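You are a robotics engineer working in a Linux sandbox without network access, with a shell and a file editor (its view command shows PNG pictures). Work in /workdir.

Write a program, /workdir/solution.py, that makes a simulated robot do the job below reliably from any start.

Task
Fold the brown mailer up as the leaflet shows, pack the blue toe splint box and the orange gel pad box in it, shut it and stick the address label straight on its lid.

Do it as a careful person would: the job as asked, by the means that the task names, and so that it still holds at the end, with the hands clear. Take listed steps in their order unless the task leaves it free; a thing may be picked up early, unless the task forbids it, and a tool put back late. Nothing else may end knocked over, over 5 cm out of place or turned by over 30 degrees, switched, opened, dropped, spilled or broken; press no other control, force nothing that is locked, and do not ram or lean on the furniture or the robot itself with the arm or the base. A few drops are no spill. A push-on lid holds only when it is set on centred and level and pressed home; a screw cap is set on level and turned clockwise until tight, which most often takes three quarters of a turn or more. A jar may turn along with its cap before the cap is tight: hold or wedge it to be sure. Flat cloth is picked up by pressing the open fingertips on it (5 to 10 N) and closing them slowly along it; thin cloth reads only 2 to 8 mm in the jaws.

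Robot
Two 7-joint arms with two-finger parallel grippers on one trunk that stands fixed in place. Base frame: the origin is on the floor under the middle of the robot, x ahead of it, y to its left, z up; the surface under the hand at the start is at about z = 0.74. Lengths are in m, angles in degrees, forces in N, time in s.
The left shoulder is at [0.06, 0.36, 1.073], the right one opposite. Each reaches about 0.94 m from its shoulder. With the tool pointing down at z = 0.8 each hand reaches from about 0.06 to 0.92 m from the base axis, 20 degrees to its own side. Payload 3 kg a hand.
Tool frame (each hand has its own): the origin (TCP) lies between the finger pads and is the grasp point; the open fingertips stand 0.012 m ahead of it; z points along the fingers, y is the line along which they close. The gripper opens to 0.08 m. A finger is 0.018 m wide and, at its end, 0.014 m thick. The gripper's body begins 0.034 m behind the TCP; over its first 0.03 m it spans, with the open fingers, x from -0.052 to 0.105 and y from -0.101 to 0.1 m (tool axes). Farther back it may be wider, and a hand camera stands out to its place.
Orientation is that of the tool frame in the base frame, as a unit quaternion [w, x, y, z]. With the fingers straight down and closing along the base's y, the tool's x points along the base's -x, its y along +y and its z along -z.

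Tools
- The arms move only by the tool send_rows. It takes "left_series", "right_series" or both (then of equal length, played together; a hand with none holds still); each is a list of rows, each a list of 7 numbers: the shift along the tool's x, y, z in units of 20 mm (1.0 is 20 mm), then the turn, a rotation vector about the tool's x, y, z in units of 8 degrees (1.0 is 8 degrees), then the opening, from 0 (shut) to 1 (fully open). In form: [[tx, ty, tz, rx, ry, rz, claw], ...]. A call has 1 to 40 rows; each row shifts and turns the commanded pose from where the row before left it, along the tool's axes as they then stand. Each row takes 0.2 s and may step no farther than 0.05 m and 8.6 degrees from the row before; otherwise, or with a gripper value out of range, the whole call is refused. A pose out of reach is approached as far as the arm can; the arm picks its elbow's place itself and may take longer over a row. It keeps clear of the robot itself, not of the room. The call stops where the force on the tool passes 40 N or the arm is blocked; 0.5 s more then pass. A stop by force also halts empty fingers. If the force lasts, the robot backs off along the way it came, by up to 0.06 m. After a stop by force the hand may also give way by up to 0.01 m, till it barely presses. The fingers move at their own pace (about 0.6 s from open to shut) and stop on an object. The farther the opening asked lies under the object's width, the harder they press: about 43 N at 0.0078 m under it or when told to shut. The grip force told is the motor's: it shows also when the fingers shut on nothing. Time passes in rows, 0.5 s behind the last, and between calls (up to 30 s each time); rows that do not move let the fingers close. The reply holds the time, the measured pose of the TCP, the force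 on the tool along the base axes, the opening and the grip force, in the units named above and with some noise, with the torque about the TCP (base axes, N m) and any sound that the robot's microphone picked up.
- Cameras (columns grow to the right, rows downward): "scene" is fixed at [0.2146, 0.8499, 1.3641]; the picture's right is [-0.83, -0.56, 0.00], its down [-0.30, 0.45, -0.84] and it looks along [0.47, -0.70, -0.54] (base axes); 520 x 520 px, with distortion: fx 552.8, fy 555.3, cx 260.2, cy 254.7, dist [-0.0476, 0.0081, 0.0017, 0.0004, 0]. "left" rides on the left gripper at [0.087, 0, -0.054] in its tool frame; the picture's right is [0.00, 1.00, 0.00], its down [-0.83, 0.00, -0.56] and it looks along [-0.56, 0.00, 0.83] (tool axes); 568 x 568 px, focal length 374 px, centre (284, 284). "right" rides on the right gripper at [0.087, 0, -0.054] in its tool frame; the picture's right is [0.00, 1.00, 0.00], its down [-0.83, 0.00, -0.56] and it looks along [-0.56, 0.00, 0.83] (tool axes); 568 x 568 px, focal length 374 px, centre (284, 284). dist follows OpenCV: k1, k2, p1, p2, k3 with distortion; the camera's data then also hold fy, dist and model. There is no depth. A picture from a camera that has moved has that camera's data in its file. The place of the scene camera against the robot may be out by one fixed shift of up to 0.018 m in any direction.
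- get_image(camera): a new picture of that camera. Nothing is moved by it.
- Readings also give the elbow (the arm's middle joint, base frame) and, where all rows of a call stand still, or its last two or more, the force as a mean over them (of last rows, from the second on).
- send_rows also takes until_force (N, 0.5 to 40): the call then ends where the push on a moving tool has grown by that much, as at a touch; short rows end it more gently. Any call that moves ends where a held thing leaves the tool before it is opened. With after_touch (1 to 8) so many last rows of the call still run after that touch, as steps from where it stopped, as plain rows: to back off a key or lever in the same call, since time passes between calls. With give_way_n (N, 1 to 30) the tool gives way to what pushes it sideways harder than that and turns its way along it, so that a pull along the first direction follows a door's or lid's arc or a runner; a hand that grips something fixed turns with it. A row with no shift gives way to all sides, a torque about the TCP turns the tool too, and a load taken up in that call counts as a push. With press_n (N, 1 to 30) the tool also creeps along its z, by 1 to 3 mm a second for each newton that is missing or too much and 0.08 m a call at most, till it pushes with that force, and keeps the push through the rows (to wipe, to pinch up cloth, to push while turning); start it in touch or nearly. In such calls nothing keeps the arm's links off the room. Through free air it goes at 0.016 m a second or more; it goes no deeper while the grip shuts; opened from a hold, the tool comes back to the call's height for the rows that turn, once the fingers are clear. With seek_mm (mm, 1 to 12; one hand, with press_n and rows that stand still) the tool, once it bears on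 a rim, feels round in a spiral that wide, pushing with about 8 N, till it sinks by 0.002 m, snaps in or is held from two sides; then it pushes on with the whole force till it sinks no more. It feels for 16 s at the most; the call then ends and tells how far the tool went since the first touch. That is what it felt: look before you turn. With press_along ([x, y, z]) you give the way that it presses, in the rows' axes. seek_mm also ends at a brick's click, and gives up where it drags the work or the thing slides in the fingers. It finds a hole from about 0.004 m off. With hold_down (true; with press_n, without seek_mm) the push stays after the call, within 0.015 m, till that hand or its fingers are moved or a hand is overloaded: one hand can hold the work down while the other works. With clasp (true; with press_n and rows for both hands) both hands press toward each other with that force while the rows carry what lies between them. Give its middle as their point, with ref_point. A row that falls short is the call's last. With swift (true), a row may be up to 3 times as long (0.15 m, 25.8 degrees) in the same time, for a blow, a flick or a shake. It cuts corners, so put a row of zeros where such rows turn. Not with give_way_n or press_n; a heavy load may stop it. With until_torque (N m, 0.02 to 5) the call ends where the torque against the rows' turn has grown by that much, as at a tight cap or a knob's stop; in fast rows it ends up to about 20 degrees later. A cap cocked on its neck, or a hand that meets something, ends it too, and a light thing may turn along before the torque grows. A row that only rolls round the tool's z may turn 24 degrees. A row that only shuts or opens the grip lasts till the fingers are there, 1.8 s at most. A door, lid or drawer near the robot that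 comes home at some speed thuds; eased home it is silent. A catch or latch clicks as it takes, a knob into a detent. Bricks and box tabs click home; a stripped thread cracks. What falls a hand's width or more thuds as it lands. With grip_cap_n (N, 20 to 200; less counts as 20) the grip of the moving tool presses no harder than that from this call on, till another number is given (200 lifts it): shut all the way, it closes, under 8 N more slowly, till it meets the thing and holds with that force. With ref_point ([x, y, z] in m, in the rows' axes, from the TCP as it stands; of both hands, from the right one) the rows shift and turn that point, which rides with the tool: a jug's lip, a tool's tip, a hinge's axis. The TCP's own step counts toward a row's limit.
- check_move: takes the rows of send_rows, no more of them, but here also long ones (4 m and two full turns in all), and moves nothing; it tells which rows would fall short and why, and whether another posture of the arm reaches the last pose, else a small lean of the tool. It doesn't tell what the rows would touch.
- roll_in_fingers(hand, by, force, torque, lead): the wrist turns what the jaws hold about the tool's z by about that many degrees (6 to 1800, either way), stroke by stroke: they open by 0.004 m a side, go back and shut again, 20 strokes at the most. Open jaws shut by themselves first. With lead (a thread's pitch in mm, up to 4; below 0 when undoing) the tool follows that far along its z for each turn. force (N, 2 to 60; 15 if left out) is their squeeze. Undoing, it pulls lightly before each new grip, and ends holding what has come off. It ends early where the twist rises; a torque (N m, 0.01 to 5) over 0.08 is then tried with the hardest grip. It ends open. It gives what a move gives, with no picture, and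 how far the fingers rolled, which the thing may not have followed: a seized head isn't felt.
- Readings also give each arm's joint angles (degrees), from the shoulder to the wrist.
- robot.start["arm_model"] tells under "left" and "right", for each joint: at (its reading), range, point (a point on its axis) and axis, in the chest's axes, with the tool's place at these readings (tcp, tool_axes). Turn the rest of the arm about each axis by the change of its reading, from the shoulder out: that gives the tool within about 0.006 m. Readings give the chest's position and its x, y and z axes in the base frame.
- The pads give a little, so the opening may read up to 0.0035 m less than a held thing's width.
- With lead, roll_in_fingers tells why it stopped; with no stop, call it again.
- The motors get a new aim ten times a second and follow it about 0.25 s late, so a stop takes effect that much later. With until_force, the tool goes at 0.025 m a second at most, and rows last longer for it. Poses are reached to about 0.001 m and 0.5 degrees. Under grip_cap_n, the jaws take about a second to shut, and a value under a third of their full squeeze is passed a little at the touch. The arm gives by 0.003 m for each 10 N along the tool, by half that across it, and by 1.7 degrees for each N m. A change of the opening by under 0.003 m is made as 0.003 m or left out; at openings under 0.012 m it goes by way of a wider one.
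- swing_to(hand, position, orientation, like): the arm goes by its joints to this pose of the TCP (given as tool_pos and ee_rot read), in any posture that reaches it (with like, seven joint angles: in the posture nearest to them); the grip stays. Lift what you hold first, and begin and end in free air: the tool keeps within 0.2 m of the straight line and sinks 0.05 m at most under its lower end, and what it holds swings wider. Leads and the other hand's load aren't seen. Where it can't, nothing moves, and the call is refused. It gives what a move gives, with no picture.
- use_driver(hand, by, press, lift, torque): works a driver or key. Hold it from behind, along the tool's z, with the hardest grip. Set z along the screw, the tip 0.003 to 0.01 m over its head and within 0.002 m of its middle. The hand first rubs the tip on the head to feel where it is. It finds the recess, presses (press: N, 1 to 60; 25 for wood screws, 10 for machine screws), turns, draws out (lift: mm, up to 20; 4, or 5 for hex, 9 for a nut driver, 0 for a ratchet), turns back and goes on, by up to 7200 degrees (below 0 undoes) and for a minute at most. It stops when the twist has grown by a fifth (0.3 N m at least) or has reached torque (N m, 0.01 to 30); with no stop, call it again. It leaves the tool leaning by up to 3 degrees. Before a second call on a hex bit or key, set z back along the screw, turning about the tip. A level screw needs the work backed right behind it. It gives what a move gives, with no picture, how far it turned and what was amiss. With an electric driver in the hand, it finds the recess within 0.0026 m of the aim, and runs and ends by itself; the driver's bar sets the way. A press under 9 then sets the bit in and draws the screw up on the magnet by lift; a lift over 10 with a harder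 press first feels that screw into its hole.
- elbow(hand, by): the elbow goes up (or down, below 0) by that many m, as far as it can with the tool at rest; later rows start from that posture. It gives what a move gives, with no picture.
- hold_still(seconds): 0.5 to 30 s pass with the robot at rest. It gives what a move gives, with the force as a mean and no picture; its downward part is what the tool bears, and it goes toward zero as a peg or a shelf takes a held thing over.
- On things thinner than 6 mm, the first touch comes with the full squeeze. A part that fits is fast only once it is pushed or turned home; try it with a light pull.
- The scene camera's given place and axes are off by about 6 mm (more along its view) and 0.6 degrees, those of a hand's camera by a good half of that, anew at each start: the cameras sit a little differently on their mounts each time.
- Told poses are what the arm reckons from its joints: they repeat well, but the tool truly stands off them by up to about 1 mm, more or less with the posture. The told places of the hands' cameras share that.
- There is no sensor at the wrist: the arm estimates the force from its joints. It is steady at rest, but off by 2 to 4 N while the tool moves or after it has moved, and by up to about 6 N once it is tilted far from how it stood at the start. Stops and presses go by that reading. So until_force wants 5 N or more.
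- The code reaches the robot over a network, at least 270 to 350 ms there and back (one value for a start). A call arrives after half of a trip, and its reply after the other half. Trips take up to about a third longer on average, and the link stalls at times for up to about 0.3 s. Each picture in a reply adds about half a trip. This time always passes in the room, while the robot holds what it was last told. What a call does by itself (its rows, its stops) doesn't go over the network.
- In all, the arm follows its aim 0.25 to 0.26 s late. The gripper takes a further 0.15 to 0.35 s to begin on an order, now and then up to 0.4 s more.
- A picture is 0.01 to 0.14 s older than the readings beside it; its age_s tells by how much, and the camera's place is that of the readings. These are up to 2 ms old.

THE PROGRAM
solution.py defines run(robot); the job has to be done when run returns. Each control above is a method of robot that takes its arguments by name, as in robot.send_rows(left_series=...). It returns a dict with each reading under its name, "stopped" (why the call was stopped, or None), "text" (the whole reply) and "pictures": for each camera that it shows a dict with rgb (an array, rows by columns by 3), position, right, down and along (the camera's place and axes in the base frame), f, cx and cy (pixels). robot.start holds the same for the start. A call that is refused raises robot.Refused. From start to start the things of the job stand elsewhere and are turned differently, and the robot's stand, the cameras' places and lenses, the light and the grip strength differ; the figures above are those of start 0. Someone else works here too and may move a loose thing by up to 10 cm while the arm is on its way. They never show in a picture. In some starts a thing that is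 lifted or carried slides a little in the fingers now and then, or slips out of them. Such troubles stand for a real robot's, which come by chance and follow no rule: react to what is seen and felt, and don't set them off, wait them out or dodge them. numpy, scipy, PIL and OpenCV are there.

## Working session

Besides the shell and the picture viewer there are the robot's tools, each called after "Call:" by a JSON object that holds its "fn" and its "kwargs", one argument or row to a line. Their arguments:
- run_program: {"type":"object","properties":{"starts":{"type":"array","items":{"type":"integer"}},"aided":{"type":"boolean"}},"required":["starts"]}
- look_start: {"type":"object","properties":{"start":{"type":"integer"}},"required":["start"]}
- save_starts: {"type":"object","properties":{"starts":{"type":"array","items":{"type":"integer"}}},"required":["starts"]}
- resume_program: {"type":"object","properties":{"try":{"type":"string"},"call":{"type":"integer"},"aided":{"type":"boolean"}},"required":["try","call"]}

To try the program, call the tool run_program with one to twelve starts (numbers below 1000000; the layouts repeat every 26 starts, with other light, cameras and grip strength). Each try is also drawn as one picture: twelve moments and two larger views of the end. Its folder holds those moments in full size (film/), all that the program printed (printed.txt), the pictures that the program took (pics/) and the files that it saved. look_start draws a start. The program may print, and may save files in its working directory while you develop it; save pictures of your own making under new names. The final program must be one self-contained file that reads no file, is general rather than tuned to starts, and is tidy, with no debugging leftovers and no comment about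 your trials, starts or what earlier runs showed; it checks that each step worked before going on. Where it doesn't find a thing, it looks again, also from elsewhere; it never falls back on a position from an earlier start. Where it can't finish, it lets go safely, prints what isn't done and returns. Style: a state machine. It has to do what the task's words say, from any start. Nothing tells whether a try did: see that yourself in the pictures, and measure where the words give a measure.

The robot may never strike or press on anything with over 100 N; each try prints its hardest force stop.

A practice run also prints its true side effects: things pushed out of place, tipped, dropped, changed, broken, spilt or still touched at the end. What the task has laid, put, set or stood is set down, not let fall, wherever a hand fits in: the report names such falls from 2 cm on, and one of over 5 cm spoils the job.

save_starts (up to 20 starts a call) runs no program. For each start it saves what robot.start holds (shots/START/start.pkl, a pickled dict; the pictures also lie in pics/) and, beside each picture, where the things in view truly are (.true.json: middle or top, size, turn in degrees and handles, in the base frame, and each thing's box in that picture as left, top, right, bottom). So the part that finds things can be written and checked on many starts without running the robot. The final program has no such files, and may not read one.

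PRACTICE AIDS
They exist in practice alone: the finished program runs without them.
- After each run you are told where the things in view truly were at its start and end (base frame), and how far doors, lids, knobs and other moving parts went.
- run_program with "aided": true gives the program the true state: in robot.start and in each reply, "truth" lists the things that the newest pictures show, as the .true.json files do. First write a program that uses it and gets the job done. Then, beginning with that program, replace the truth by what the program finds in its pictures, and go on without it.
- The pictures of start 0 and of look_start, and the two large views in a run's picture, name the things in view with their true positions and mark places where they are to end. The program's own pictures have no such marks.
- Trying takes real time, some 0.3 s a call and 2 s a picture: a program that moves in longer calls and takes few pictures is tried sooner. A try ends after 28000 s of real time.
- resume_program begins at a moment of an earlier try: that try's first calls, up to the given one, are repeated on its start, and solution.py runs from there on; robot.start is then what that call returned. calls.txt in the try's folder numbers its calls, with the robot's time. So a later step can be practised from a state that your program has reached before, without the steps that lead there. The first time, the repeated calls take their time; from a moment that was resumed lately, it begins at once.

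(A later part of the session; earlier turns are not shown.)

```bash
cd /workdir; cat src/3_plan.py; cat tmp/x10.py; cat dev.py
```

```text
# ---------------------------------------------------------------- room on the table

PIVOT = 50                  # v of the middle of the flat blank
# Seen from the point of the front edge at which the mailer is worked on (mm):
FEEDER_BAN = [(0, -385), (45, -385), (60, -300), (170, -300), (250, -255), (290, -150), (300, 0), (0, 0)]
GOODS_BAN = [(-50, 350), (0, 350), (140, 335), (330, 235), (420, 100), (420, -400), (-50, -400)]


def clearance(state, size, points):
    """How far (mm) the points are from an oblong thing."""
    beyond = abs(frame_of(state).of(points)[..., :2]) - np.array(size[:2]) / 2
    return np.linalg.norm(np.maximum(beyond, 0), axis=-1) + np.minimum(beyond.max(-1), 0)


def border(state, size):
    frame, corners = frame_of(state), np.array(oblong(-0.5, 0.5, -0.5, 0.5)) * size[:2]
    return np.array([frame.at(*(a + (b - a) * k)) for a, b in zip(corners, np.roll(corners, 1, 0)) for k in (0, 0.5)])


def depth_in(polygon, origin, points):
    """How deep (mm) the points reach into a polygon that is given from origin."""
    return max(cv2.pointPolygonTest(np.float32(polygon), point, True)
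               for point in ((points[:, :2] - origin) * 1000).tolist())


def glide(start, goal, step, swing, pivot=0):
    """Frames from start to goal, at most step mm and swing degrees apart, turning about (0, pivot)."""
    a, b = start.at(0, pivot)[:2], goal.at(0, pivot)[:2]
    count = 2 + int(max(np.linalg.norm(b - a) * 1000 / step, abs(goal.yaw - start.yaw) / swing))
    return [Frame(point - pivot / 1000 * ray(yaw + 90), yaw, start.side)
            for point, yaw in zip(np.linspace(a, b, count), np.linspace(start.yaw, goal.yaw, count))]


class Table:
    """The table's edges, the things on it and the lane (a y) in which the mailer is worked on."""

    def __init__(self, edge, left):
        self.edge, self.left = edge, left
        self.bounds = edge, edge + 0.55, -0.7, left
        self.things = {}
        self.lane = None

    def others(self, name=None):
        return [(state, GOODS.get(other, FEEDER_SIZE)) for other, state in self.things.items() if other != name]

    def choose_lane(self):
        feeder = border(state_of(Frame(frame_of(self.things['feeder']).at(0, -15), self.things['feeder']['yaw'])),
                        (FEEDER_SIZE[0], FEEDER_SIZE[1] + 30))
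        self.lane = min(np.arange(0.1, 0.245, 0.01), key=lambda y: max(0, depth_in(FEEDER_BAN, (self.edge, y), feeder)))

    def station(self, depth, yaw, side=1, right=0):
        return Frame((self.edge + depth / 1000, self.lane - right / 1000), yaw, side)

    def in_the_way(self, name, state):
        return depth_in(GOODS_BAN, (self.edge, self.lane), border(state, GOODS[name]))

    def parking(self, name, mailer):
        """The nearest place for a box that leaves the mailer room to turn."""
        own, blank = self.things[name], MAILER.footprint(mailer)

        def cost(state):
            rim = border(state, GOODS[name])
            reach = np.linalg.norm(frame_of(state).centre[:2] - SHOULDER['left']) * 1000
            faults = [self.in_the_way(name, state) + 10, 30 - clearance(state, GOODS[name], blank).min(),
                      25 - (rim[:, 0].min() - self.edge) * 1000, 25 - (self.left - rim[:, 1].max()) * 1000,
                      (rim[:, 0].max() - self.edge) * 1000 - 420, 370 - reach, reach - 720]
            faults += [60 - clearance(other, size, rim).min() for other, size in self.others(name)]
            return 30 * np.maximum(faults, 0).sum() + apart(state, own)
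        return min(({'x': x, 'y': y, 'yaw': yaw} for yaw in (own['yaw'], 0)
                    for x in self.edge * 1000 + np.arange(55, 400, 20)
                    for y in np.arange(self.left * 1000 - 55, self.lane * 1000 + 150, -20)), key=cost)

    def drag_risk(self, frames, rim):
        """How much a drag along these frames crowds the other things, and the best hand and u to press at."""
        points = np.array([frame.centre + rim @ frame.axes.T / 1000 for frame in frames])
        faults = [25 - clearance(state, size, points).min(1) for state, size in self.others()]
        faults += [(points[..., 0].max(1) - self.edge) * 1000 - 400,
                   [25 - (frame.at(0, PIVOT)[0] - self.edge) * 1000 for frame in frames]]
        grips = []
        for u, hand in itertools.product((124, -124), HANDS):
            spots = np.array([frame.at(u, 0) for frame in frames])
            reach = np.linalg.norm(spots[:, :2] - SHOULDER[hand], axis=1) * 1000
            awkward = [62 - (spots[:, 0] - self.edge) * 1000, 330 - reach, reach - 760,
                       125 - clearance(self.things['feeder'], FEEDER_SIZE, spots)]
            grips.append((np.maximum(awkward, 0).sum() + reach.max() / 5000, hand, u))
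        risk, hand, u = min(grips)
        return np.maximum(faults, 0).sum() + risk, hand, u

    def plan_drag(self, mailer, goal):
        """The first leg of the cheapest way to the goal, directly or by way of a turning place: its end, hand and u."""
        start = frame_of(mailer)
        rim = start.of(MAILER.footprint(mailer))[::3]

        def leg(a, b):
            frames = glide(a, b, 20, 6, PIVOT)
            risk, hand, u = self.drag_risk(frames, rim)
            return 10 + len(frames) + risk, b, hand, u
        ends = [Frame(goal.centre, start.yaw + wrap(goal.yaw - start.yaw, middle)) for middle in (-180, 180)]
        plans = [leg(start, end) for end in ends]
        if min(plan[0] - abs(plan[1].yaw - start.yaw) / 6 for plan in plans) > 25:
            for end, share, depth, aside in itertools.product(ends, (0, 0.3, 0.7, 1), (100, 145, 190), (-60, 0, 60)):
                yaw = start.yaw + (end.yaw - start.yaw) * share
                via = Frame(self.station(depth, 0).at(0, aside)[:2] - PIVOT / 1000 * ray(yaw + 90), yaw)
                cost, *first = leg(start, via)
                plans.append((cost + leg(via, end)[0], *first))
        return min(plans, key=lambda plan: plan[0])[1:]


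# ---------------------------------------------------------------- poses of the hands at the work

TIP_EDGE = (-9, 0, 0)       # the edge of the shut fingertips that faces away from the camera
BACK_SPAN, LID_SPAN = 61.4, 109.1
BACK_HINGE, LID_HINGE = np.array([56.5, 1.5]), np.array([57.3, 62.9])       # (v, w), the latter on the raised wall

# The shut fingers (u, v, w, lean) as they sweep an ear into the box.
EAR_SWEEPS = {
    'front ear': [(132, -90, 30, 6), (141, -61, 29, 6), (139, -45, 28, 6), (127, -31, 26, 6),
                  (112, -22, 25, 6), (95, -18, 25, 6), (82, -23, 25, 6), (73, -28, 25, 6)],
    'back ear': [(113, 128, 22, 53), (114, 110, 22, 53), (122, 96, 22, 49), (131, 79, 22, 44), (135, 58, 22, 44),
                 (128, 38, 22, 44), (111, 25, 22, 44), (92, 22, 22, 44), (82, 27, 22, 44), (76, 34, 22, 44)]}


def hands_of(frame):
    """The hand that holds the mailer and the one that works at its +u end, with the front wall toward the robot."""
    return HANDS[::frame.side]


def flap_pose(frame, hinge, out, angle, radius, lean):
    """The shut fingers against the underside of a flap that points from hinge (u, v) toward out when it is flat."""
    reach, rise = radius * ray(angle) + CARD / 2 * ray(angle - 90)
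    return frame.pose((*(hinge + reach * ray(out)), CARD / 2 + rise), out, lean, 0, TIP_EDGE)


def wing_pose(frame, angle, radius=44):
    """Once clear of the table the hand leans away from the robot, which keeps the two wrists apart."""
    return flap_pose(frame, (82, 192), 0, angle, radius, [np.interp(angle, (30, 100), k) for k in ((25, 17), (0, -17))])


def tuck_pose(frame, angle, radius=None):
    u, usual = np.interp(angle, (10, 70), (71, 32)), np.interp(angle, (-16, 10), (48, 44))
    return flap_pose(frame, (u, 227), 90, angle, radius or usual, (0, 25))


def front_pose(frame, angle, radius=48):
    return flap_pose(frame, (72, -56.5), -90, angle, radius, (0, -np.interp(angle, (0, 40, 90, 132), (25, 30, 40, 42))))


def tuck_pinch(frame, end, slope, gap=0):
    """The pinch on the tuck flap, which rises at slope from the lid's end (v, w from the foot of the back wall)."""
    return frame.pose((0, *(BACK_HINGE + end + 19 * ray(slope))), 0, (0, 90 - slope), gap)


def front_pinch(frame, lean, gap=0):
    """The pinch on the front wall, which takes on the hand's lean along v."""
    return frame.pose((-60, -56.5 + 30.5 * np.tan(np.radians(lean[1])), 32), 180, lean, gap)


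def side_pinch(frame, gap=0):
    return frame.pose((-89.8, -19, 48), -90, (0, -46), gap)


def ear_paths(frame, ear):
    """Poses that come in from the side, sweep an ear into the box and leave it there."""
    camera, away = (-90, (0, 0, 50)) if ear == 'front ear' else (180, (50, 0, 30))
    sweep = [frame.pose(key[:3], camera, (key[3], 0)) for key in EAR_SWEEPS[ear]]
    return ([frame.shifted(sweep[0], 55, 0, 110), frame.shifted(sweep[0], 20, 0, 35)], sweep,
            [*sweep[-2:-5:-1], frame.shifted(sweep[-4], *away), frame.shifted(sweep[-4], 110, -10, 100)])


def roll_paths(frame):
    """Poses that get under a side flap, raise it and tip its inner wall over with the back of a finger,
    and draw that wall down into the box with a finger's pad."""
    def back(u, v, w):
        off_table = abs(frame.yaw + 90) - 16
        gap, lean, twist = (np.interp(w, (10, 70), ends) for ends in ((20, 50), (28, 35), (off_table, 0)))
        return frame.pose((u, v, w), twist - 90, lean * ray(twist), gap, (0, gap / 2 + 14.5, 0))

    def raised(angle):
        reach, rise = np.interp(angle, (50, 90), (117, 108)) * ray(angle) + CARD / 2 * ray(angle - 90)
        return back(93.2 + reach, np.interp(angle, (25, 75), (-45, -8)), CARD / 2 + rise)
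    under = [back(234, -45, 20), back(234, -45, -12), back(213, -45, -12)]
    over = [back(94.7 + reach, -8, 62.6 + rise) for reach, rise in (46 * ray(angle) for angle in (102, 114, 126))]
    down = [frame.pose((u, -6, w), -90, (lean, 0), gap, (0, gap / 2, 0)) for u, w, lean, gap in (
        (64, 90, 33, 48), (61, 78, 28, 48), (59, 66, 22, 47), (58, 53, 14, 46), (60, 42, 7, 43), (66, 33, 2, 38),
        (73, 28, 0, 34))]
    return under, arc(raised, -6, 90, 6), over, down


def wall_pose(frame, w, gap, u=90):
    """The fingers astride a side wall."""
    return frame.pose((u, -2, w), -90, gap=gap)


def lid_pose(frame, slope, lean, gap):
    """One finger on the outside of the lid, which stands at slope (0 open, 180 shut), and the other ahead of it."""
    rear = LID_HINGE + 66 * ray(slope) + CARD / 2 * ray(slope - 90)
    return frame.pose((22, *(rear + gap / 2 * ray(180 - lean))), 0, (0, lean), gap)


def straddle_pose(frame, slope, bend, radius=34):
    """One finger on the lid and the other, radius from its end, on the tuck flap, which they keep bent."""
    rear = 66 * ray(slope) + CARD / 2 * ray(slope - 90)
    front = LID_SPAN * ray(slope) + radius * ray(slope + bend) + CARD / 2 * ray(slope + bend - 90)
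    lean = min(58, wrap(180 - np.degrees(np.arctan2(*(front - rear)[::-1]))))
    gap = min(68, np.linalg.norm(front - rear))
    return frame.pose((22, *(LID_HINGE + front - gap / 2 * ray(180 - lean))), 0, (0, lean), gap)


def grasp_pose(state, gap):
    pose = frame_of(state).pose((0, 0, 9), 180, gap=gap)
    return pose.but(spin=wrap(pose.spin, -45, 180))


def packing_pose(frame, u, v, w, lean=0):
    return frame.pose((u, v, w), 180, (0, lean))


def tab_pose(frame, camera, v, w, gap=0):
    """The hand leaning far toward -v, with the tip of its lower finger at (0, v, w)."""
    return frame.pose((0, *((v, w) + gap / 2 * ray(60))), camera, (0, -60), gap)


def taking_paths(label, skew, camera):
    """Poses that get the fingers round the label's free end, askew to it by skew, and peel it off the feeder."""
    pose = partial(tab_pose, Frame(label.at(0, -LABEL_GRIP), label.yaw + skew), camera)
    return ([pose(-42, 170, 30), pose(-32, 70, 30), pose(-5, 65, 30)],
            [pose(0, 84), pose(-2, 95), pose(-12, 120), pose(-42, 190)])


def laying_paths(mailer, skew, camera, grip=(0, -LABEL_GRIP)):
    """Poses that bring the label, pinched at grip, over the lid, lay it down and slip the fingers off it."""
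    pose = partial(tab_pose, Frame(mailer.at(grip[0], grip[1] + 5), mailer.yaw + skew), camera)
    return ([pose(7, 190), pose(7, 120)], [pose(7, 108), pose(7, 99), pose(3, 89), pose(-0.5, 79)],
            [pose(v, w, 24) for v, w in ((-0.5, 79), (-6, 79), (-12, 79), (-26, 79), (-51, 85), (-101, 150))])


def dab_pose(frame, v, w):
    return frame.pose((0, v, w), 90, (0, 25), 0, (9, 0, 0))


def lookout(hand, spot, away=0.22):
    """A pose from which the hand's camera looks across spot from its own side."""
    return Pose((np.clip(spot[0], 0.48, 0.62), spot[1] + OUTWARD[hand] * away, TABLE + 0.27), -90 * OUTWARD[hand], gap=80)


def overhead(spot, height, back=0.0, spin=0):
    """A pose above spot, drawn back toward the side of the camera."""
    return Pose((*(spot[:2] - back * ray(spin)), TABLE + height / 1000), spin, gap=80)
YAW={80:0,-163:1,-105:2,-81.1:4,-126:5,95:6,-8:7,-167:8,-81.2:9,-85:10,86:11,-56:12}
m=R.truth['brown mailer']; y=round(m['yaw']); k=YAW.get(y,4 if m['centre'][1]<0 else 9) if y in YAW or y==-81 else 3
G=(9.2,8.7,9,8.3,8.5); H=(8.7,8.3,9,8,8.5)
V={0:(165,[30],G,None),1:(170,[8],G,('blue',-120)),2:(170,[30],G,('blue',-60)),4:(165,[30,30],G,None),5:(170,[30],H,('orange',-115)),6:(174,[30],G,('orange',-65)),
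   7:(170,[30],G,None),8:(165,[30],H,('blue',-15)),9:(170,[30,30],G,('blue',-100)),10:(165,[30],G,('blue',-78)),11:(170,[30],G,('orange',-100)),12:(170,[30],G,('orange',-80)),3:(170,[30],G,None)}[k]
both('variant',k,V); P.TEST.update(wall=V[0],hold=V[1],gaps=V[2])
if V[3]:
    carry=P.Job.carry; done=[]
    def carry2(self,name,keys,step=20):
        if step==36 and name==V[3][0] and not done:
            done.append(1); fr=P.frame_of(self.mailer)
            self.arms.move('left',[keys[0],P.packing_pose(fr,V[3][1],0,92,-12)]); self.arms.grip('left',58); self.arms.wait(1)
            R.get_image(camera='right'); both('dropped',R.truth.get(name+(' toe splint box' if name=='blue' else ' gel pad box')))
            self.taken_at=None; raise P.Setback('made-up slip')
        return carry(self,name,keys,step)
    P.Job.carry=carry2
"""development harness: logs, snapshots and resumes for prog.py"""
import numpy as np, cv2, pickle, glob, os, time, traceback, builtins
import prog as P
np.set_printoptions(precision=1,suppress=True,linewidth=200)
def log(*a,f='log.txt'):
    with open(f,'a') as o: builtins.print(*a,file=o)
def trace(*a): log(*a,f='trace.txt')
def both(*a): log(*a); trace('##',*a)
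NAMES={'front wall':'front','back wall':'back','lid':'lid','tuck flap':'tuck'}
for s,n in ((1,'right'),(-1,'left')):
    for a,b in (('front ear','front ear'),('back ear','back ear'),('lid wing','wing'),('outer wall','outer'),('wall top','top'),('inner wall','inner')): NAMES[n+' '+a]=(b,s)
def short(k): return k if isinstance(k,str) else ('R' if k[1]>0 else 'L')+''.join(w[:3] if i else w[0] if ' ' in k[0] else w for i,w in enumerate(k[0].split()))
FINE=[1.5]
GOOD={'blue':'blue toe splint box','orange':'orange gel pad box'}
class Proxy:
    def __init__(s,robot):
        s.r=robot; s.start=robot.start; s.Refused=robot.Refused; s.truth={}; s.age={}; s.t=robot.start.get('time',0); s.shown={}; s.take(robot.start); s.job=None; s.n=0
    def take(s,r):
        s.t=r.get('time',s.t)
        for t in r.get('truth') or []: s.truth[t['name']]=t; s.age[t['name']]=s.t
    def angles(s): return {k:s.truth['brown mailer '+n]['now'] for n,k in NAMES.items() if 'brown mailer '+n in s.truth}
    def pose(s):
        m=s.truth.get('brown mailer'); return m and (m['centre'][0]*1000,m['centre'][1]*1000,m['yaw'],m['tilt'])
    def call(s,name,**kw):
        r=getattr(s.r,name)(**kw); s.take(r); s.n+=1
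        if name not in('get_image','check_move'):
            with open('moves.pkl','ab') as o: pickle.dump((name,kw,{k:v for k,v in r.items() if k not in('pictures','truth')}),o)
        if name in('send_rows','hold_still','swing_to','elbow'):
            o='%6.1f %s'%(s.t,'wait' if name=='hold_still' else '')
            fr=s.job and s.job.mailer and P.frame_of(s.job.mailer)
            for h in P.HANDS:
                if h+'_series' in kw or kw.get('hand')==h or name=='hold_still' and np.linalg.norm(r[h+'_force'])>4:
                    w,x,y,z=r[h+'_ee_rot']; tip=np.array(r[h+'_tool_pos'])+0.012*P.Rotation.from_quat([x,y,z,w]).as_matrix()[:,2]; F=np.array(r[h+'_force'])
                    if fr: tip=fr.of(tip); F=F@fr.axes
                    else: tip=tip*1000
                    o+=' %s%d (%.0f %.0f %.0f) F(%.0f %.0f %.0f) g%.1f'%(h[0].upper(),len(kw.get(h+'_series',())),*tip,*F,r[h+'_opening']*1000)
                    J=np.array(r[h+'_joint angles'])
                    if np.abs(J-s.shown.get(h,0)).max()>12: o+=' J'+','.join('%.0f'%x for x in J); s.shown[h]=J
            a=s.angles()
            for k,v in a.items():
                if abs(v-s.shown.get(k,0))>=FINE[0]: o+=(' %s=%.0f' if FINE[0]>1 else ' %s=%.1f')%(short(k),v); s.shown[k]=v
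            p=s.pose()
            if p and p!=s.shown.get('p'): o+=' M(%.0f %.0f %.0f t%.0f)'%p; s.shown['p']=p
            trace(o)
            for l in r['text'].split('\n'):
                if not l.startswith(('left_','right_','chest','time','stopped: None','stops so','left joints','right joints')) and l.strip(): both('  %.0f TEXT'%s.t,l[:220])
        if r.get('stopped') and 'limit' in r['stopped']: [s.r.get_image(camera=c) for c in ('scene','left','right')]
        if name=='check_move': trace('check',r['text'][:150])
        return r
    def __getattr__(s,name):
        if name.startswith('__'): raise AttributeError(name)
        return lambda **kw: s.call(name,**kw)
def install(R):
    os.makedirs('views',exist_ok=True); os.makedirs('snap',exist_ok=True); count=[0]; init=P.View.__init__
    def view(self,eyes,hand,picture,solids):
        init(self,eyes,hand,picture,solids); count[0]+=1; self.id=count[0]
        pickle.dump((hand,{**picture,'rgb':cv2.imencode('.png',picture['rgb'])[1]},solids,dict(eyes.mount),dict(eyes.white),dict(R.truth),{k:R.t-v for k,v in R.age.items()}),open('views/%03d.pkl'%self.id,'wb'))
    P.View.__init__=view
    shares=[]; fit=P.fit
    def fit2(*a,**k):
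        r=fit(*a,**k); shares.append(r[1]); return r
    P.fit=fit2
    def err(s,t,m=360): return 'NONE' if not s else '(%.0f %.0f %.1f)'%(s['x'],s['y'],s['yaw']) if not t else 'e(%.1f %.1f %.1f)'%(s['x']-t['centre'][0]*1000,s['y']-t['centre'][1]*1000,P.wrap(s['yaw']-t['yaw'],0,m))
    def ids(views): return ','.join(v.hand[0]+str(v.id) for v in views)
    def wrapfn(name,show):
        f=getattr(P,name)
        def g(views,*a):
            del shares[:]; t0=time.process_time(); r=f(views,*a)
            with open('looks.pkl','ab') as o: pickle.dump((name,[v.id for v in views],a,r),o)
            both('  %.0f %s %s q%s %.1fs'%(R.t,name[:5] if name[0]=='t' else name[5:],ids(views),'/'.join('%.2f'%q for q in shares[-3:]),time.process_time()-t0),show(r,*a)); return r
        setattr(P,name,g)
    def mailer(r,state,fresh):
        if not r: return 'NONE'
        a=R.angles(); old=lambda k:'?' if R.t-R.age['brown mailer '+[n for n in NAMES if NAMES[n]==k][0]]>4 else ''
        return '(%.0f %.0f %.1f) '%(r['x'],r['y'],P.wrap(r['yaw']))+(err(r,R.truth['brown mailer']) if R.truth else '')+''.join(' %s %.0f/%s'%(short(k),r[k],'%.0f%s'%(a[k],old(k)) if k in a else '-') for k in r if k in fresh or k in a and abs(a[k]-r[k])>8 and not old(k))
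    wrapfn('track_mailer',mailer)
    wrapfn('find_good',lambda r,n,*a:n+' '+err(r,R.truth.get(GOOD[n]),180))
    wrapfn('find_label',lambda r,*a:err(r,R.truth.get('address label')))
    wrapfn('label_over_lid',lambda r,f,*a:'NONE' if not r else 'dev(%.1f %.1f %.1f) droop %.0f '%(*f.of(P.frame_of(r).centre)[:2],r['yaw']-f.yaw,r['droop'])+err(r,R.truth.get('address label')))
    wrapfn('find_feeder',lambda r,*a:err(r,None))
    press=P.Arms.press
    def press2(self,*a):
        press(self,*a)
    P.Arms.press=press2
    P.print=lambda *a: (both('%.0f PRINT'%R.t,*a),builtins.print(*a))
def snapshot(job,name):
    a=job.arms; r=a.robot; a.robot=None; a.reply={k:v for k,v in a.reply.items() if k not in('pictures',)}
    pickle.dump((job,r.t,r.truth,r.age),open('snap/%s.pkl'%name,'wb')); a.robot=r
class Stop(BaseException): pass
def run(robot,resume=None,until=None,setup=None,tries=None,fine=1.5):
    FINE[0]=fine
    R=Proxy(robot); install(R); t0=time.time()
    if tries: P.TRIES=tries
    if resume:
        job,t,truth,age=min((pickle.load(open(f,'rb')) for r in resume[0].split(',') for n in resume[1].split(',') for f in glob.glob('/workdir/runs/%s*/snap/%s.pkl'%(r,n))),key=lambda s:abs(s[1]-R.t)); job.arms.robot=R; R.truth={**truth,**R.truth}; R.age={**age,**R.age}
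        both('resumed',t,R.t)
    else: job=P.Job(R)
    R.job=job; step=P.Job.step
    def step2(self):
        name=self.state.name+(str(self.tries) if self.tries else ''); snapshot(self,name)
        both('== %s t%.1f real %.0f'%(name,R.t,time.time()-t0),'edge %.3f left %.3f lane %.2f'%(self.table.edge,self.table.left,self.table.lane) if name=='CLEAR' else '')
        if self.state.name in('PACK_ORANGE','SHUT'): both(*[(n,R.truth[g]['centre'],R.truth[g]['yaw'],R.truth[g].get('tilt')) for n,g in GOOD.items() if g in R.truth])
        if self.state.name==until: raise Stop
        step(self)
    P.Job.step=step2
    try:
        if isinstance(setup,str): exec(open('/workdir/tmp/%s.py'%setup).read(),{'job':job,'R':R,'P':P,'np':np,'both':both,'Stop':Stop})
        elif setup: setup(job,R)
        job.run()
    except Stop: pass
    except Exception: both(traceback.format_exc()[-900:])
    both('END t%.1f real %.0f'%(R.t,time.time()-t0),' '.join('%s=%.0f'%(short(k),v) for k,v in R.angles().items()))
```

```bash
cd /workdir; cat src/2_vision.py
```

```text
# ---------------------------------------------------------------- models of the things

CARD = 3.0


def mailer_panels():
    """The flat blank. name: (parent, a point on the hinge, direction away from the hinge, outline)."""
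    panels = {
        'base': (None, None, None, oblong(-93.2, 93.2, -56.5, 56.5)),
        'front': ('base', (0, -56.5), (0, -1),
                  [(-90, -56.5), (-90, -116.6), (-11, -116.6), (0, -106), (11, -116.6), (90, -116.6), (90, -56.5)]),
        'back': ('base', (0, 56.5), (0, 1), oblong(-90, 90, 56.5, 117.9)),
        'lid': ('back', (0, 117.9), (0, 1), oblong(-82, 82, 117.9, 227)),
        'tuck': ('lid', (0, 227), (0, 1), [(-77, 227), (77, 227), (77, 263), (71.3, 275.5), (59, 281.7),
                                           (-59, 281.7), (-71.3, 275.5), (-77, 263)])}
    ear = [(89.9, 59), (138, 59), (142, 62.5), (142, 99.2), (116, 113.5), (89.9, 114.5)]
    wing = [(82, 120), (92, 122), (104, 129), (115, 140), (126, 155), (133.3, 166), (133.3, 202.2), (82, 220.7)]
    inner = [(161.1, 53.3), (219.7, 50.4), (221.7, 38), (221.7, 22), (219.7, 18)]
    for side in (1, -1):
        for name, parent, hinge, outline in (
                ('front ear', 'front', 89.9, [(u, -v) for u, v in ear]),
                ('back ear', 'back', 89.9, ear),
                ('wing', 'lid', 82, wing),
                ('outer', 'base', 93.2, oblong(93.2, 154.3, -57.5, 57.5)),
                ('top', ('outer', side), 154.3, oblong(154.3, 161.1, -54, 54)),
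                ('inner', ('top', side), 161.1, inner + [(u, -v) for u, v in inner[::-1]])):
            panels[name, side] = parent, (side * hinge, 0), (side, 0), [(side * u, v) for u, v in outline]
    return panels


class Shape:
    """Hinged flat panels that reach from low to high. A state of it is a dict with x, y (mm),
    yaw and the angle of each panel that is not flat."""

    def __init__(self, panels, low, high, spacing):
        self.panels, self.low, self.high = panels, low, high
        rim = []
        for index, panel in enumerate(panels.values()):
            outline = np.array(panel[3], float)
            following = np.roll(outline, -1, 0)
            sense = np.sign((outline[:, 0] * following[:, 1] - outline[:, 1] * following[:, 0]).sum())
            for a, b in zip(outline, following):
                length = np.linalg.norm(b - a)
                along, count = (b - a) / length, max(1, int(length / spacing))
                rim += [(index, *(a + (b - a) * k), *along, sense * along[1], -sense * along[0])
                        for k in (np.arange(count) + 0.5) / count]
        rim = np.array(rim)
        self.owner, self.rim, self.along, self.out = rim[:, 0].astype(int), rim[:, 1:3], rim[:, 3:5], rim[:, 5:7]

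    def frames(self, state):
        placed = {None: (turn([0, 0, state['yaw']]), np.array([state['x'], state['y'], TABLE * 1000]))}
        for name, (parent, hinge, away, _) in self.panels.items():
            axes, origin = placed[parent]
            if state.get(name):
                fold = turn(np.array([away[1], -away[0], 0]) * state[name])
                pivot = np.array([*hinge, (self.low + self.high) / 2])
                axes, origin = axes @ fold, origin + axes @ (pivot - fold @ pivot)
            placed[name] = axes, origin
        return [np.array([placed[name][i] for name in self.panels]) / 1000 for i in (0, 1)]

    @staticmethod
    def place(frames, owner, uv, w):
        return np.einsum('nij,nj->ni', frames[0][owner], np.c_[uv, np.broadcast_to(w, len(uv))]) + frames[1][owner]

    def solids(self, state):
        frames = self.frames(state)
        return [np.vstack([self.place(frames, [i] * len(panel[3]), panel[3], w) for w in (self.low, self.high)])
                for i, panel in enumerate(self.panels.values())]

    def footprint(self, state):
        return self.place(self.frames(state), self.owner, self.rim, 0)

    def contour(self, view, state):
        """The rim points that lie on the silhouette: their indices, heights, pixels and outward normals."""
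        frames = self.frames(state)

        def pixels(uv, w=(self.low + self.high) / 2):
            return view.pixel(self.place(frames, self.owner, uv, w))
        middle = pixels(self.rim)
        normal = (pixels(self.rim + self.along) - middle)[:, ::-1] * [1, -1]
        normal /= np.linalg.norm(normal, axis=1)[:, None] + 1e-9
        normal *= np.sign(((pixels(self.rim + self.out) - middle) * normal).sum(1))[:, None]
        low, high = pixels(self.rim, self.low), pixels(self.rim, self.high)
        top = ((high - low) * normal).sum(1) > 0
        edge, body = np.where(top[:, None], high, low), view.paint(self.solids(state))
        keep = np.flatnonzero((sample(body, edge + 2.5 * normal) + sample(body, edge + 6 * normal) < 0.01)
                              & (sample(view.free, edge) > 0.99))
        return keep, np.where(top, self.high, self.low)[keep], edge[keep], normal[keep]


def slab(length, width, low, high):
    return Shape({'body': (None, None, None, oblong(-length / 2, length / 2, -width / 2, width / 2))}, low, high, 4)


def frame_of(state, side=1):
    return Frame((state['x'] / 1000, state['y'] / 1000), state['yaw'], side)


def state_of(frame):
    return {'x': frame.centre[0] * 1000, 'y': frame.centre[1] * 1000, 'yaw': frame.yaw}


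def apart(a, b):
    return np.hypot(a['x'] - b['x'], a['y'] - b['y'])


MAILER = Shape(mailer_panels(), 0, CARD, 6)
GOODS = {'blue': (105, 48, 18), 'orange': (85, 50, 17)}
FEEDER_SIZE = (118, 107, 75)
FEEDER = slab(*FEEDER_SIZE[:2], 0, FEEDER_SIZE[2])
LABEL_SIZE, LABEL_HEIGHT = (60, 80), 75
LABEL_OUT = 48              # from the middle of the feeder's body to that of the label
LABEL_GRIP = 28             # from the middle of the label to where it is pinched
ROUGH = {'x': 30, 'y': 30, 'yaw': 20}


# ---------------------------------------------------------------- vision

def sample(image, pixels, order=1):
    return map_coordinates(image, [pixels[..., 1] - 0.5, pixels[..., 0] - 0.5], order=order, cval=0)


def closed(mask, size):
    return cv2.morphologyEx(np.float32(mask), cv2.MORPH_CLOSE, np.ones((size, size)))


class View:
    """A picture of a hand's camera, as brightness and warmth against the colour of the table."""

    def __init__(self, eyes, hand, picture, solids):
        self.eyes, self.hand = eyes, hand
        self.eye = np.array(picture['position'])
        self.axes = np.array([picture[key] for key in ('right', 'down', 'along')]).T
        self.focal, self.centre = picture['f'], np.array([picture['cx'], picture['cy']])
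        self.size = picture['rgb'].shape[:2]
        self.free = 1 - cv2.dilate(self.paint(solids), np.ones((11, 11)))       # not hidden by a hand
        self.free[:4] = self.free[-4:] = self.free[:, :4] = self.free[:, -4:] = 0
        rgb = cv2.GaussianBlur(np.float32(picture['rgb']), (0, 0), 0.8)
        if hand not in eyes.white:
            eyes.white[hand] = self.table_colour(rgb)
        rgb /= eyes.white[hand]
        self.light = rgb.mean(2)
        self.warm = (rgb[..., 0] - rgb[..., 2]) / (3 * self.light + 0.05)
        self.brown = np.clip(np.minimum(self.warm / 0.15, (0.4 - self.warm) / 0.1), 0, 1)

    def table_colour(self, rgb):
        x, y = np.meshgrid(np.arange(0.5, 0.8, 0.004), np.arange(-0.55, 0.55, 0.004))
        pixels = self.pixel(np.c_[x.ravel(), y.ravel(), np.full(x.size, TABLE)])
        column, row = pixels[sample(self.free, pixels, 0) > 0].astype(int).T
        colours = rgb[row, column]
        return np.median(colours[(np.ptp(colours, axis=1) < 0.25 * colours.max(1)) & (colours.max(1) > 80)], 0)

    def camera(self):
        """Place and axes of the camera, with the error of its mount taken out."""
        mount = self.eyes.mount[self.hand]
        axes = self.axes @ turn(mount[3:])
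        return self.eye + axes @ mount[:3] / 1000, axes

    def pixel(self, points):
        eye, axes = self.camera()
        local = (points - eye) @ axes
        return self.centre + self.focal * local[..., :2] / np.maximum(local[..., 2:], 1e-3)

    def ground(self, pixels, height):
        eye, axes = self.camera()
        rays = np.c_[(pixels - self.centre) / self.focal, np.ones(len(pixels))] @ axes.T
        return eye + rays * ((TABLE + height / 1000 - eye[2]) / np.minimum(rays[:, 2], -1e-3))[:, None]

    def paint(self, solids):
        """The silhouette of convex solids, each given by its corners and cut off just before the lens."""
        image = np.zeros(self.size, np.uint8)
        for corners in solids:
            depth = (corners - self.eye) @ self.axes[:, 2] - 0.02
            ahead, behind = np.flatnonzero(depth > 0), np.flatnonzero(depth <= 0)
            cuts = [corners[i] + (corners[j] - corners[i]) * depth[i] / (depth[i] - depth[j])
                    for i in ahead for j in behind]
            if len(ahead):
                outline = np.int32(np.clip(self.pixel(np.vstack([corners[ahead], *cuts])) - 0.5, -2e4, 2e4) * 8)
                cv2.fillConvexPoly(image, cv2.convexHull(outline), 1, shift=3)
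        return np.float32(image)


class Eyes:
    def __init__(self, arms):
        self.arms = arms
        self.mount = {hand: np.zeros(6) for hand in HANDS}      # shift (mm) and turn (degrees) of each camera
        self.white = {}

    def views(self, hands=HANDS):
        return [View(self, hand, self.arms.robot.get_image(camera=hand)['pictures'][hand],
                     [solid for other in HANDS for solid in self.hand_solids(other, other != hand)]) for hand in hands]

    def hand_solids(self, hand, whole):
        half = self.arms.opening(hand) / 2
        boxes = [((-11, 11), (s * (half - 2), s * (half + thick)), z)
                 for s in (1, -1) for thick, z in ((17, (-7, 14)), (28, (-36, -7)))]
        if whole:
            boxes += [((-33, 33), (-104, 104), (-150, -33)), ((-56, 116), (-20, 20), (-100, -42)),
                      ((-58, 58), (-58, 58), (-350, -105))]
        pose = self.arms.measured(hand)
        return [pose.points(list(itertools.product(*box))) for box in boxes]


def find_steps(view, mask, pixels, normals, reach):
    """How far along each normal the mask steps down, and whether it does so at all."""
    offsets = np.arange(-reach - 5, reach + 5.1, 0.5)
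    line = pixels[:, None] + offsets[:, None] * normals[:, None]
    total, seen = np.cumsum(sample(mask, line), 1), sample(view.free, line, 0)
    i, n = np.arange(10, len(offsets) - 10), np.arange(len(pixels))
    step = (2 * total[:, i] - total[:, i - 10] - total[:, i + 10]) / 10 * seen[:, i - 10] * seen[:, i + 10]
    best = (step * (1 - 0.3 * abs(offsets[i]) / reach)).argmax(1)
    k = i[best]
    inside, outside = (total[n, k - 6] - total[n, k - 10]) / 4, (total[n, k + 10] - total[n, k + 6]) / 4
    level = ((total[n, k + 6] - total[n, k - 6]) / 12 - outside) / np.maximum(inside - outside, 0.1)
    return offsets[k] + 0.25 + 6 * (level - 0.5), step[n, best] > 0.5


def fit(shape, views, masks, state, spread, reaches, mounts=None):
    """Fits the silhouette to the masks by the entries of state that spread names (with how far each may be
    out), and by the cameras' mounts if given. Returns the state and the share of the contour that fits."""
    keys, hands = list(spread), list(mounts or ())
    prior = np.r_[[state.get(key, 0.0) for key in keys], np.zeros(6 * len(hands))]
    sigma = np.r_[list(spread.values()), [3, 3, 4, 0.35, 0.35, 0.35] * len(hands)]

    def unpack(values):
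        for i, hand in enumerate(hands):
            mounts[hand] = values[len(keys) + 6 * i:][:6].copy()
        return {**state, **dict(zip(keys, values))}

    def misfit(values):
        frames = shape.frames(unpack(values))
        return np.concatenate([(view.pixel(shape.place(frames, shape.owner[i], shape.rim[i], w)) * normals).sum(1) - goal
                               for view, i, w, normals, goal in matches])

    def cost(values):
        error, scale = misfit(values), reach / 4
        return np.r_[np.sign(error) * scale * np.sqrt(np.log1p((error / scale) ** 2)), (values - prior) / sigma]
    values = prior
    for reach in reaches:
        matches, count = [], 0
        for view, mask in zip(views, masks):
            i, w, pixels, normals = shape.contour(view, unpack(values))
            offset, good = find_steps(view, mask, pixels, normals, reach)
            matches.append((view, i[good], w[good], normals[good], ((pixels * normals).sum(1) + offset)[good]))
            count += len(i)
        values = prior + sigma * least_squares(lambda z: cost(prior + sigma * z), (values - prior) / sigma, max_nfev=12).x
    return unpack(values), (abs(misfit(values)) < 2.5).sum() / max(count, 30)


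def search(shape, views, masks, state, reach, turns, step):
    """The place within reach and turns of state where the mask lies just inside the contour and not outside it."""
    grid = np.arange(-reach, reach + 1, step)
    shifts = np.array([(x, y, 0) for x in grid for y in grid])[:, None] / 1000
    yaws = np.arange(-turns, turns + 1, 6)
    frames = shape.frames(state)
    centre, some = frames[1][0], np.arange(0, len(shape.rim), 1 + len(shape.rim) // 200)
    inner, outer = (shape.place(frames, shape.owner[some], shape.rim[some] + d * shape.out[some], shape.high)
                    for d in (-step, step))
    score = np.zeros((len(yaws), len(shifts)))
    for view, mask in zip(views, masks):
        vote = (cv2.GaussianBlur(mask, (0, 0), 3) - 0.5) * view.free
        hulls = [cv2.convexHull(np.float32(view.pixel(solid))) for solid in shape.solids(state)]
        clear = [all(cv2.pointPolygonTest(hull, pixel, False) < 0 for hull in hulls) for pixel in view.pixel(outer).tolist()]
        points, sign = np.vstack([inner[clear], outer[clear]]), np.repeat([1, -1], sum(clear))
        for j, yaw in enumerate(yaws):
            score[j] += sample(vote, view.pixel(centre + (points - centre) @ turn([0, 0, yaw]).T + shifts), 0) @ sign
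    j, i = np.unravel_index(score.argmax(), score.shape)
    x, y, _ = (centre + shifts[i, 0]) * 1000
    return {**state, 'x': x, 'y': y, 'yaw': state['yaw'] + yaws[j]}


def settle(views, state, before):
    """Changes the mailer's place, and the hinges that have been folded from their angles before,
    while its silhouette comes to cover more brown. A fold may have sprung back or failed altogether."""
    votes = [(view.brown - 0.5) * view.free for view in views]
    best = -np.inf

    def attempt(changes, gain):
        nonlocal state, best
        solids = MAILER.solids({**state, **changes})
        cover = sum(float((view.paint(solids) * vote).sum()) for view, vote in zip(views, votes))
        if cover > best + gain:
            state, best = {**state, **changes}, cover

    def refine(keys, steps):
        for step, key, sense in itertools.product(steps, keys, (1, -1)):
            attempt({key: state[key] + sense * step / (3 if key == 'yaw' else 1)}, 15)
    meant = state
    attempt({}, 0)
    refine(ROUGH, (12, 6, 3))
    for hinges, share in itertools.product([before, *zip(before)], (0, 0.2, 0.4, 0.6, 1)):
        attempt({key: before[key] + share * (meant[key] - before[key]) for key in hinges}, 100)
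    refine([*ROUGH, *before], (12, 12, 6, 6, 3))
    return state


def track_mailer(views, state, fresh):
    """The mailer near its last state, or wherever it has been moved to; None if it isn't seen.
    fresh holds the angles expected of the hinges that have been folded since."""
    before, state = {key: state.get(key, 0) for key in fresh}, {**state, **fresh}
    masks = [view.brown for view in views]
    spread = {**dict.fromkeys(state, 4), **ROUGH, **dict.fromkeys(fresh, 20)}
    best, best_share = None, 0.55
    for moved in (False, True):
        start = search(MAILER, views, masks, state, 132, 42, 12) if moved else state
        found, share = fit(MAILER, views, masks, settle(views, start, before), spread, (16, 8, 5))
        if share > best_share + 0.1 * moved:
            best, best_share = found, share
        if best_share > 0.75:
            break
    return best


def table_edge(views, axis, across, along):
    """The first of the places across at which a line (x or y constant, by axis) runs along a step in colour."""
    grid = np.broadcast_arrays(across[:, None], along)
    points = np.stack([grid[axis], grid[1 - axis], np.full(grid[0].shape, TABLE)], -1)
    steps, seen = 0, 0
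    for view in views:
        pixels = view.pixel(points)
        usable = sample(view.free * (1 - cv2.dilate(np.float32(view.warm > 0.08), np.ones((9, 9)))), pixels, 0)
        usable = usable[4:] * usable[:-4]
        colour = np.log(sample(view.light, pixels) + 0.05), 5 * sample(view.warm, pixels)
        steps = steps + (np.minimum(np.hypot(*(c[4:] - c[:-4] for c in colour)) / 0.12, 1) * usable).sum(1)
        seen = seen + usable.sum(1)
    score = steps / (seen + 20)
    strong = np.flatnonzero(score > max(0.4, 0.6 * score.max()))
    return across[2 + strong[0] + score[strong[0]:][:5].argmax()] if len(strong) else None


def patches(views, masks, height, area, bounds):
    """States at the middles of the patches of the masks that are about area (cm2) large, the likeliest first."""
    found = []
    for view, mask in zip(views, masks):
        solid = cv2.morphologyEx(np.uint8(mask * view.free), cv2.MORPH_OPEN, np.ones((3, 3)))
        for outline in cv2.findContours(np.uint8(closed(solid, 7)), cv2.RETR_EXTERNAL, cv2.CHAIN_APPROX_SIMPLE)[0]:
            hull = cv2.convexHull(np.float32(view.ground(outline[:, 0] + 0.5, height)[:, :2]))
            x, y = cv2.minAreaRect(hull)[0]
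            off = abs(np.log(cv2.contourArea(hull) * 1e4 / area + 1e-9))
            if off < 1.1 and bounds[0] < x < bounds[1] and bounds[2] < y < bounds[3]:
                found.append((off + 3 * np.hypot(x - view.eye[0], y - view.eye[1]), x * 1000, y * 1000))
    return [{'x': x, 'y': y, 'yaw': 0} for _, x, y in sorted(found)[:4]]


def find_good(views, name, bounds, under=0):
    """The blue or the orange box, by its colour and the white band on its top; under: the height it lies at."""
    length, width, height = GOODS[name]
    box = slab(length, width, under, under + height)
    sense, least, faintest = (-1, 0.1, 0.1) if name == 'blue' else (1, 0.27, 0.3)
    tints = [sense * view.warm for view in views]
    best, best_share = None, 0.3
    for state in patches(views, [tint > least for tint in tints], box.high, 42, bounds):
        frame, near, masks = frame_of(state), [], []
        disc, ring = (np.array([frame.at(*r * ray(a), box.high) for a in range(0, 360, 10) for r in radii])
                      for radii in ((6, 12, 18, 24), (70, 85)))
        for view, tint in zip(views, tints):
            around = view.pixel(ring)
            around = around[sample(view.free, around, 0) > 0]
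            level = np.percentile(sample(tint, view.pixel(disc)), 90)
            if len(around) > 12 and level > least + 0.03:
                floor, light = (np.median(sample(image, around)) for image in (tint, view.light))
                colour = np.clip(((tint - floor) / max(level - floor, 0.05) - faintest) / 0.15, 0, 1)
                white = np.clip((view.light / light - 1.12) / 0.2, 0, 1) * (abs(view.warm) < 0.11)
                near.append(view)
                masks.append(closed(np.maximum(colour, white), 7))
        if near:
            state, share = fit(box, near, masks, search(box, near, masks, state, 20, 90, 4), ROUGH, (10, 6, 4))
            if share > best_share:
                best, best_share = state, share
    return best


def find_feeder(views, bounds):
    """The dark body of the feeder, turned so that its label sticks out toward -v."""
    masks = [np.float32(np.clip((0.8 - view.light) / 0.3, 0, 1) * (abs(view.warm) < 0.1)) for view in views]
    for state in patches(views, [mask > 0.7 for mask in masks], 45, 200, bounds):
        state, _ = fit(FEEDER, views, masks, search(FEEDER, views, masks, state, 32, 45, 8), ROUGH, (16, 8))

        def paleness(yaw):
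            frame = frame_of({**state, 'yaw': yaw})
            front = np.array([frame.at(u, v, LABEL_HEIGHT) for u in range(-20, 21, 5) for v in range(-50, -14, 5)])
            return sum(sample(view.light * view.free, view.pixel(front)).sum() for view in views)
        yaw = wrap(max(state['yaw'] + 90 * np.arange(4), key=paleness))
        state, share = fit(FEEDER, views, masks, {**state, 'yaw': yaw}, ROUGH, (12, 6))
        if share > 0.3:
            return state
    return None


def find_label(views, feeder):
    """The label on the feeder, by its edges against the dark body."""
    frame = frame_of(feeder)
    masks = [closed(np.clip((view.light - 0.5) / 0.45, 0, 1), 5) for view in views]
    state, share = fit(slab(*LABEL_SIZE, LABEL_HEIGHT, LABEL_HEIGHT + 0.2), views, masks,
                       state_of(Frame(frame.at(0, -LABEL_OUT), frame.yaw)), {'x': 5, 'y': 5, 'yaw': 3}, (10, 5, 3))
    return state if share > 0.35 else None


def label_over_lid(views, expected, height, droop=0, skew=0):
    """The label, by its edges against the mailer. It is at height where it is pinched and droops from there,
    in the direction of the fingers, which are askew to it by skew."""
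    shape = Shape({'droop': (None, (0, -LABEL_GRIP), ray(90 + skew), oblong(-30, 30, -40, 40))}, height, height + 0.2, 4)
    masks = [closed((1 - view.brown) * np.clip((view.light - 0.6) / 0.3, 0, 1), 7) for view in views]
    spread = {'x': 6, 'y': 6, 'yaw': 10, 'droop': 15 if droop else 0.1}
    state, share = fit(shape, views, masks, {**state_of(expected), 'droop': droop}, spread, (28, 14, 6, 3))
    return state if share > 0.3 else None
```

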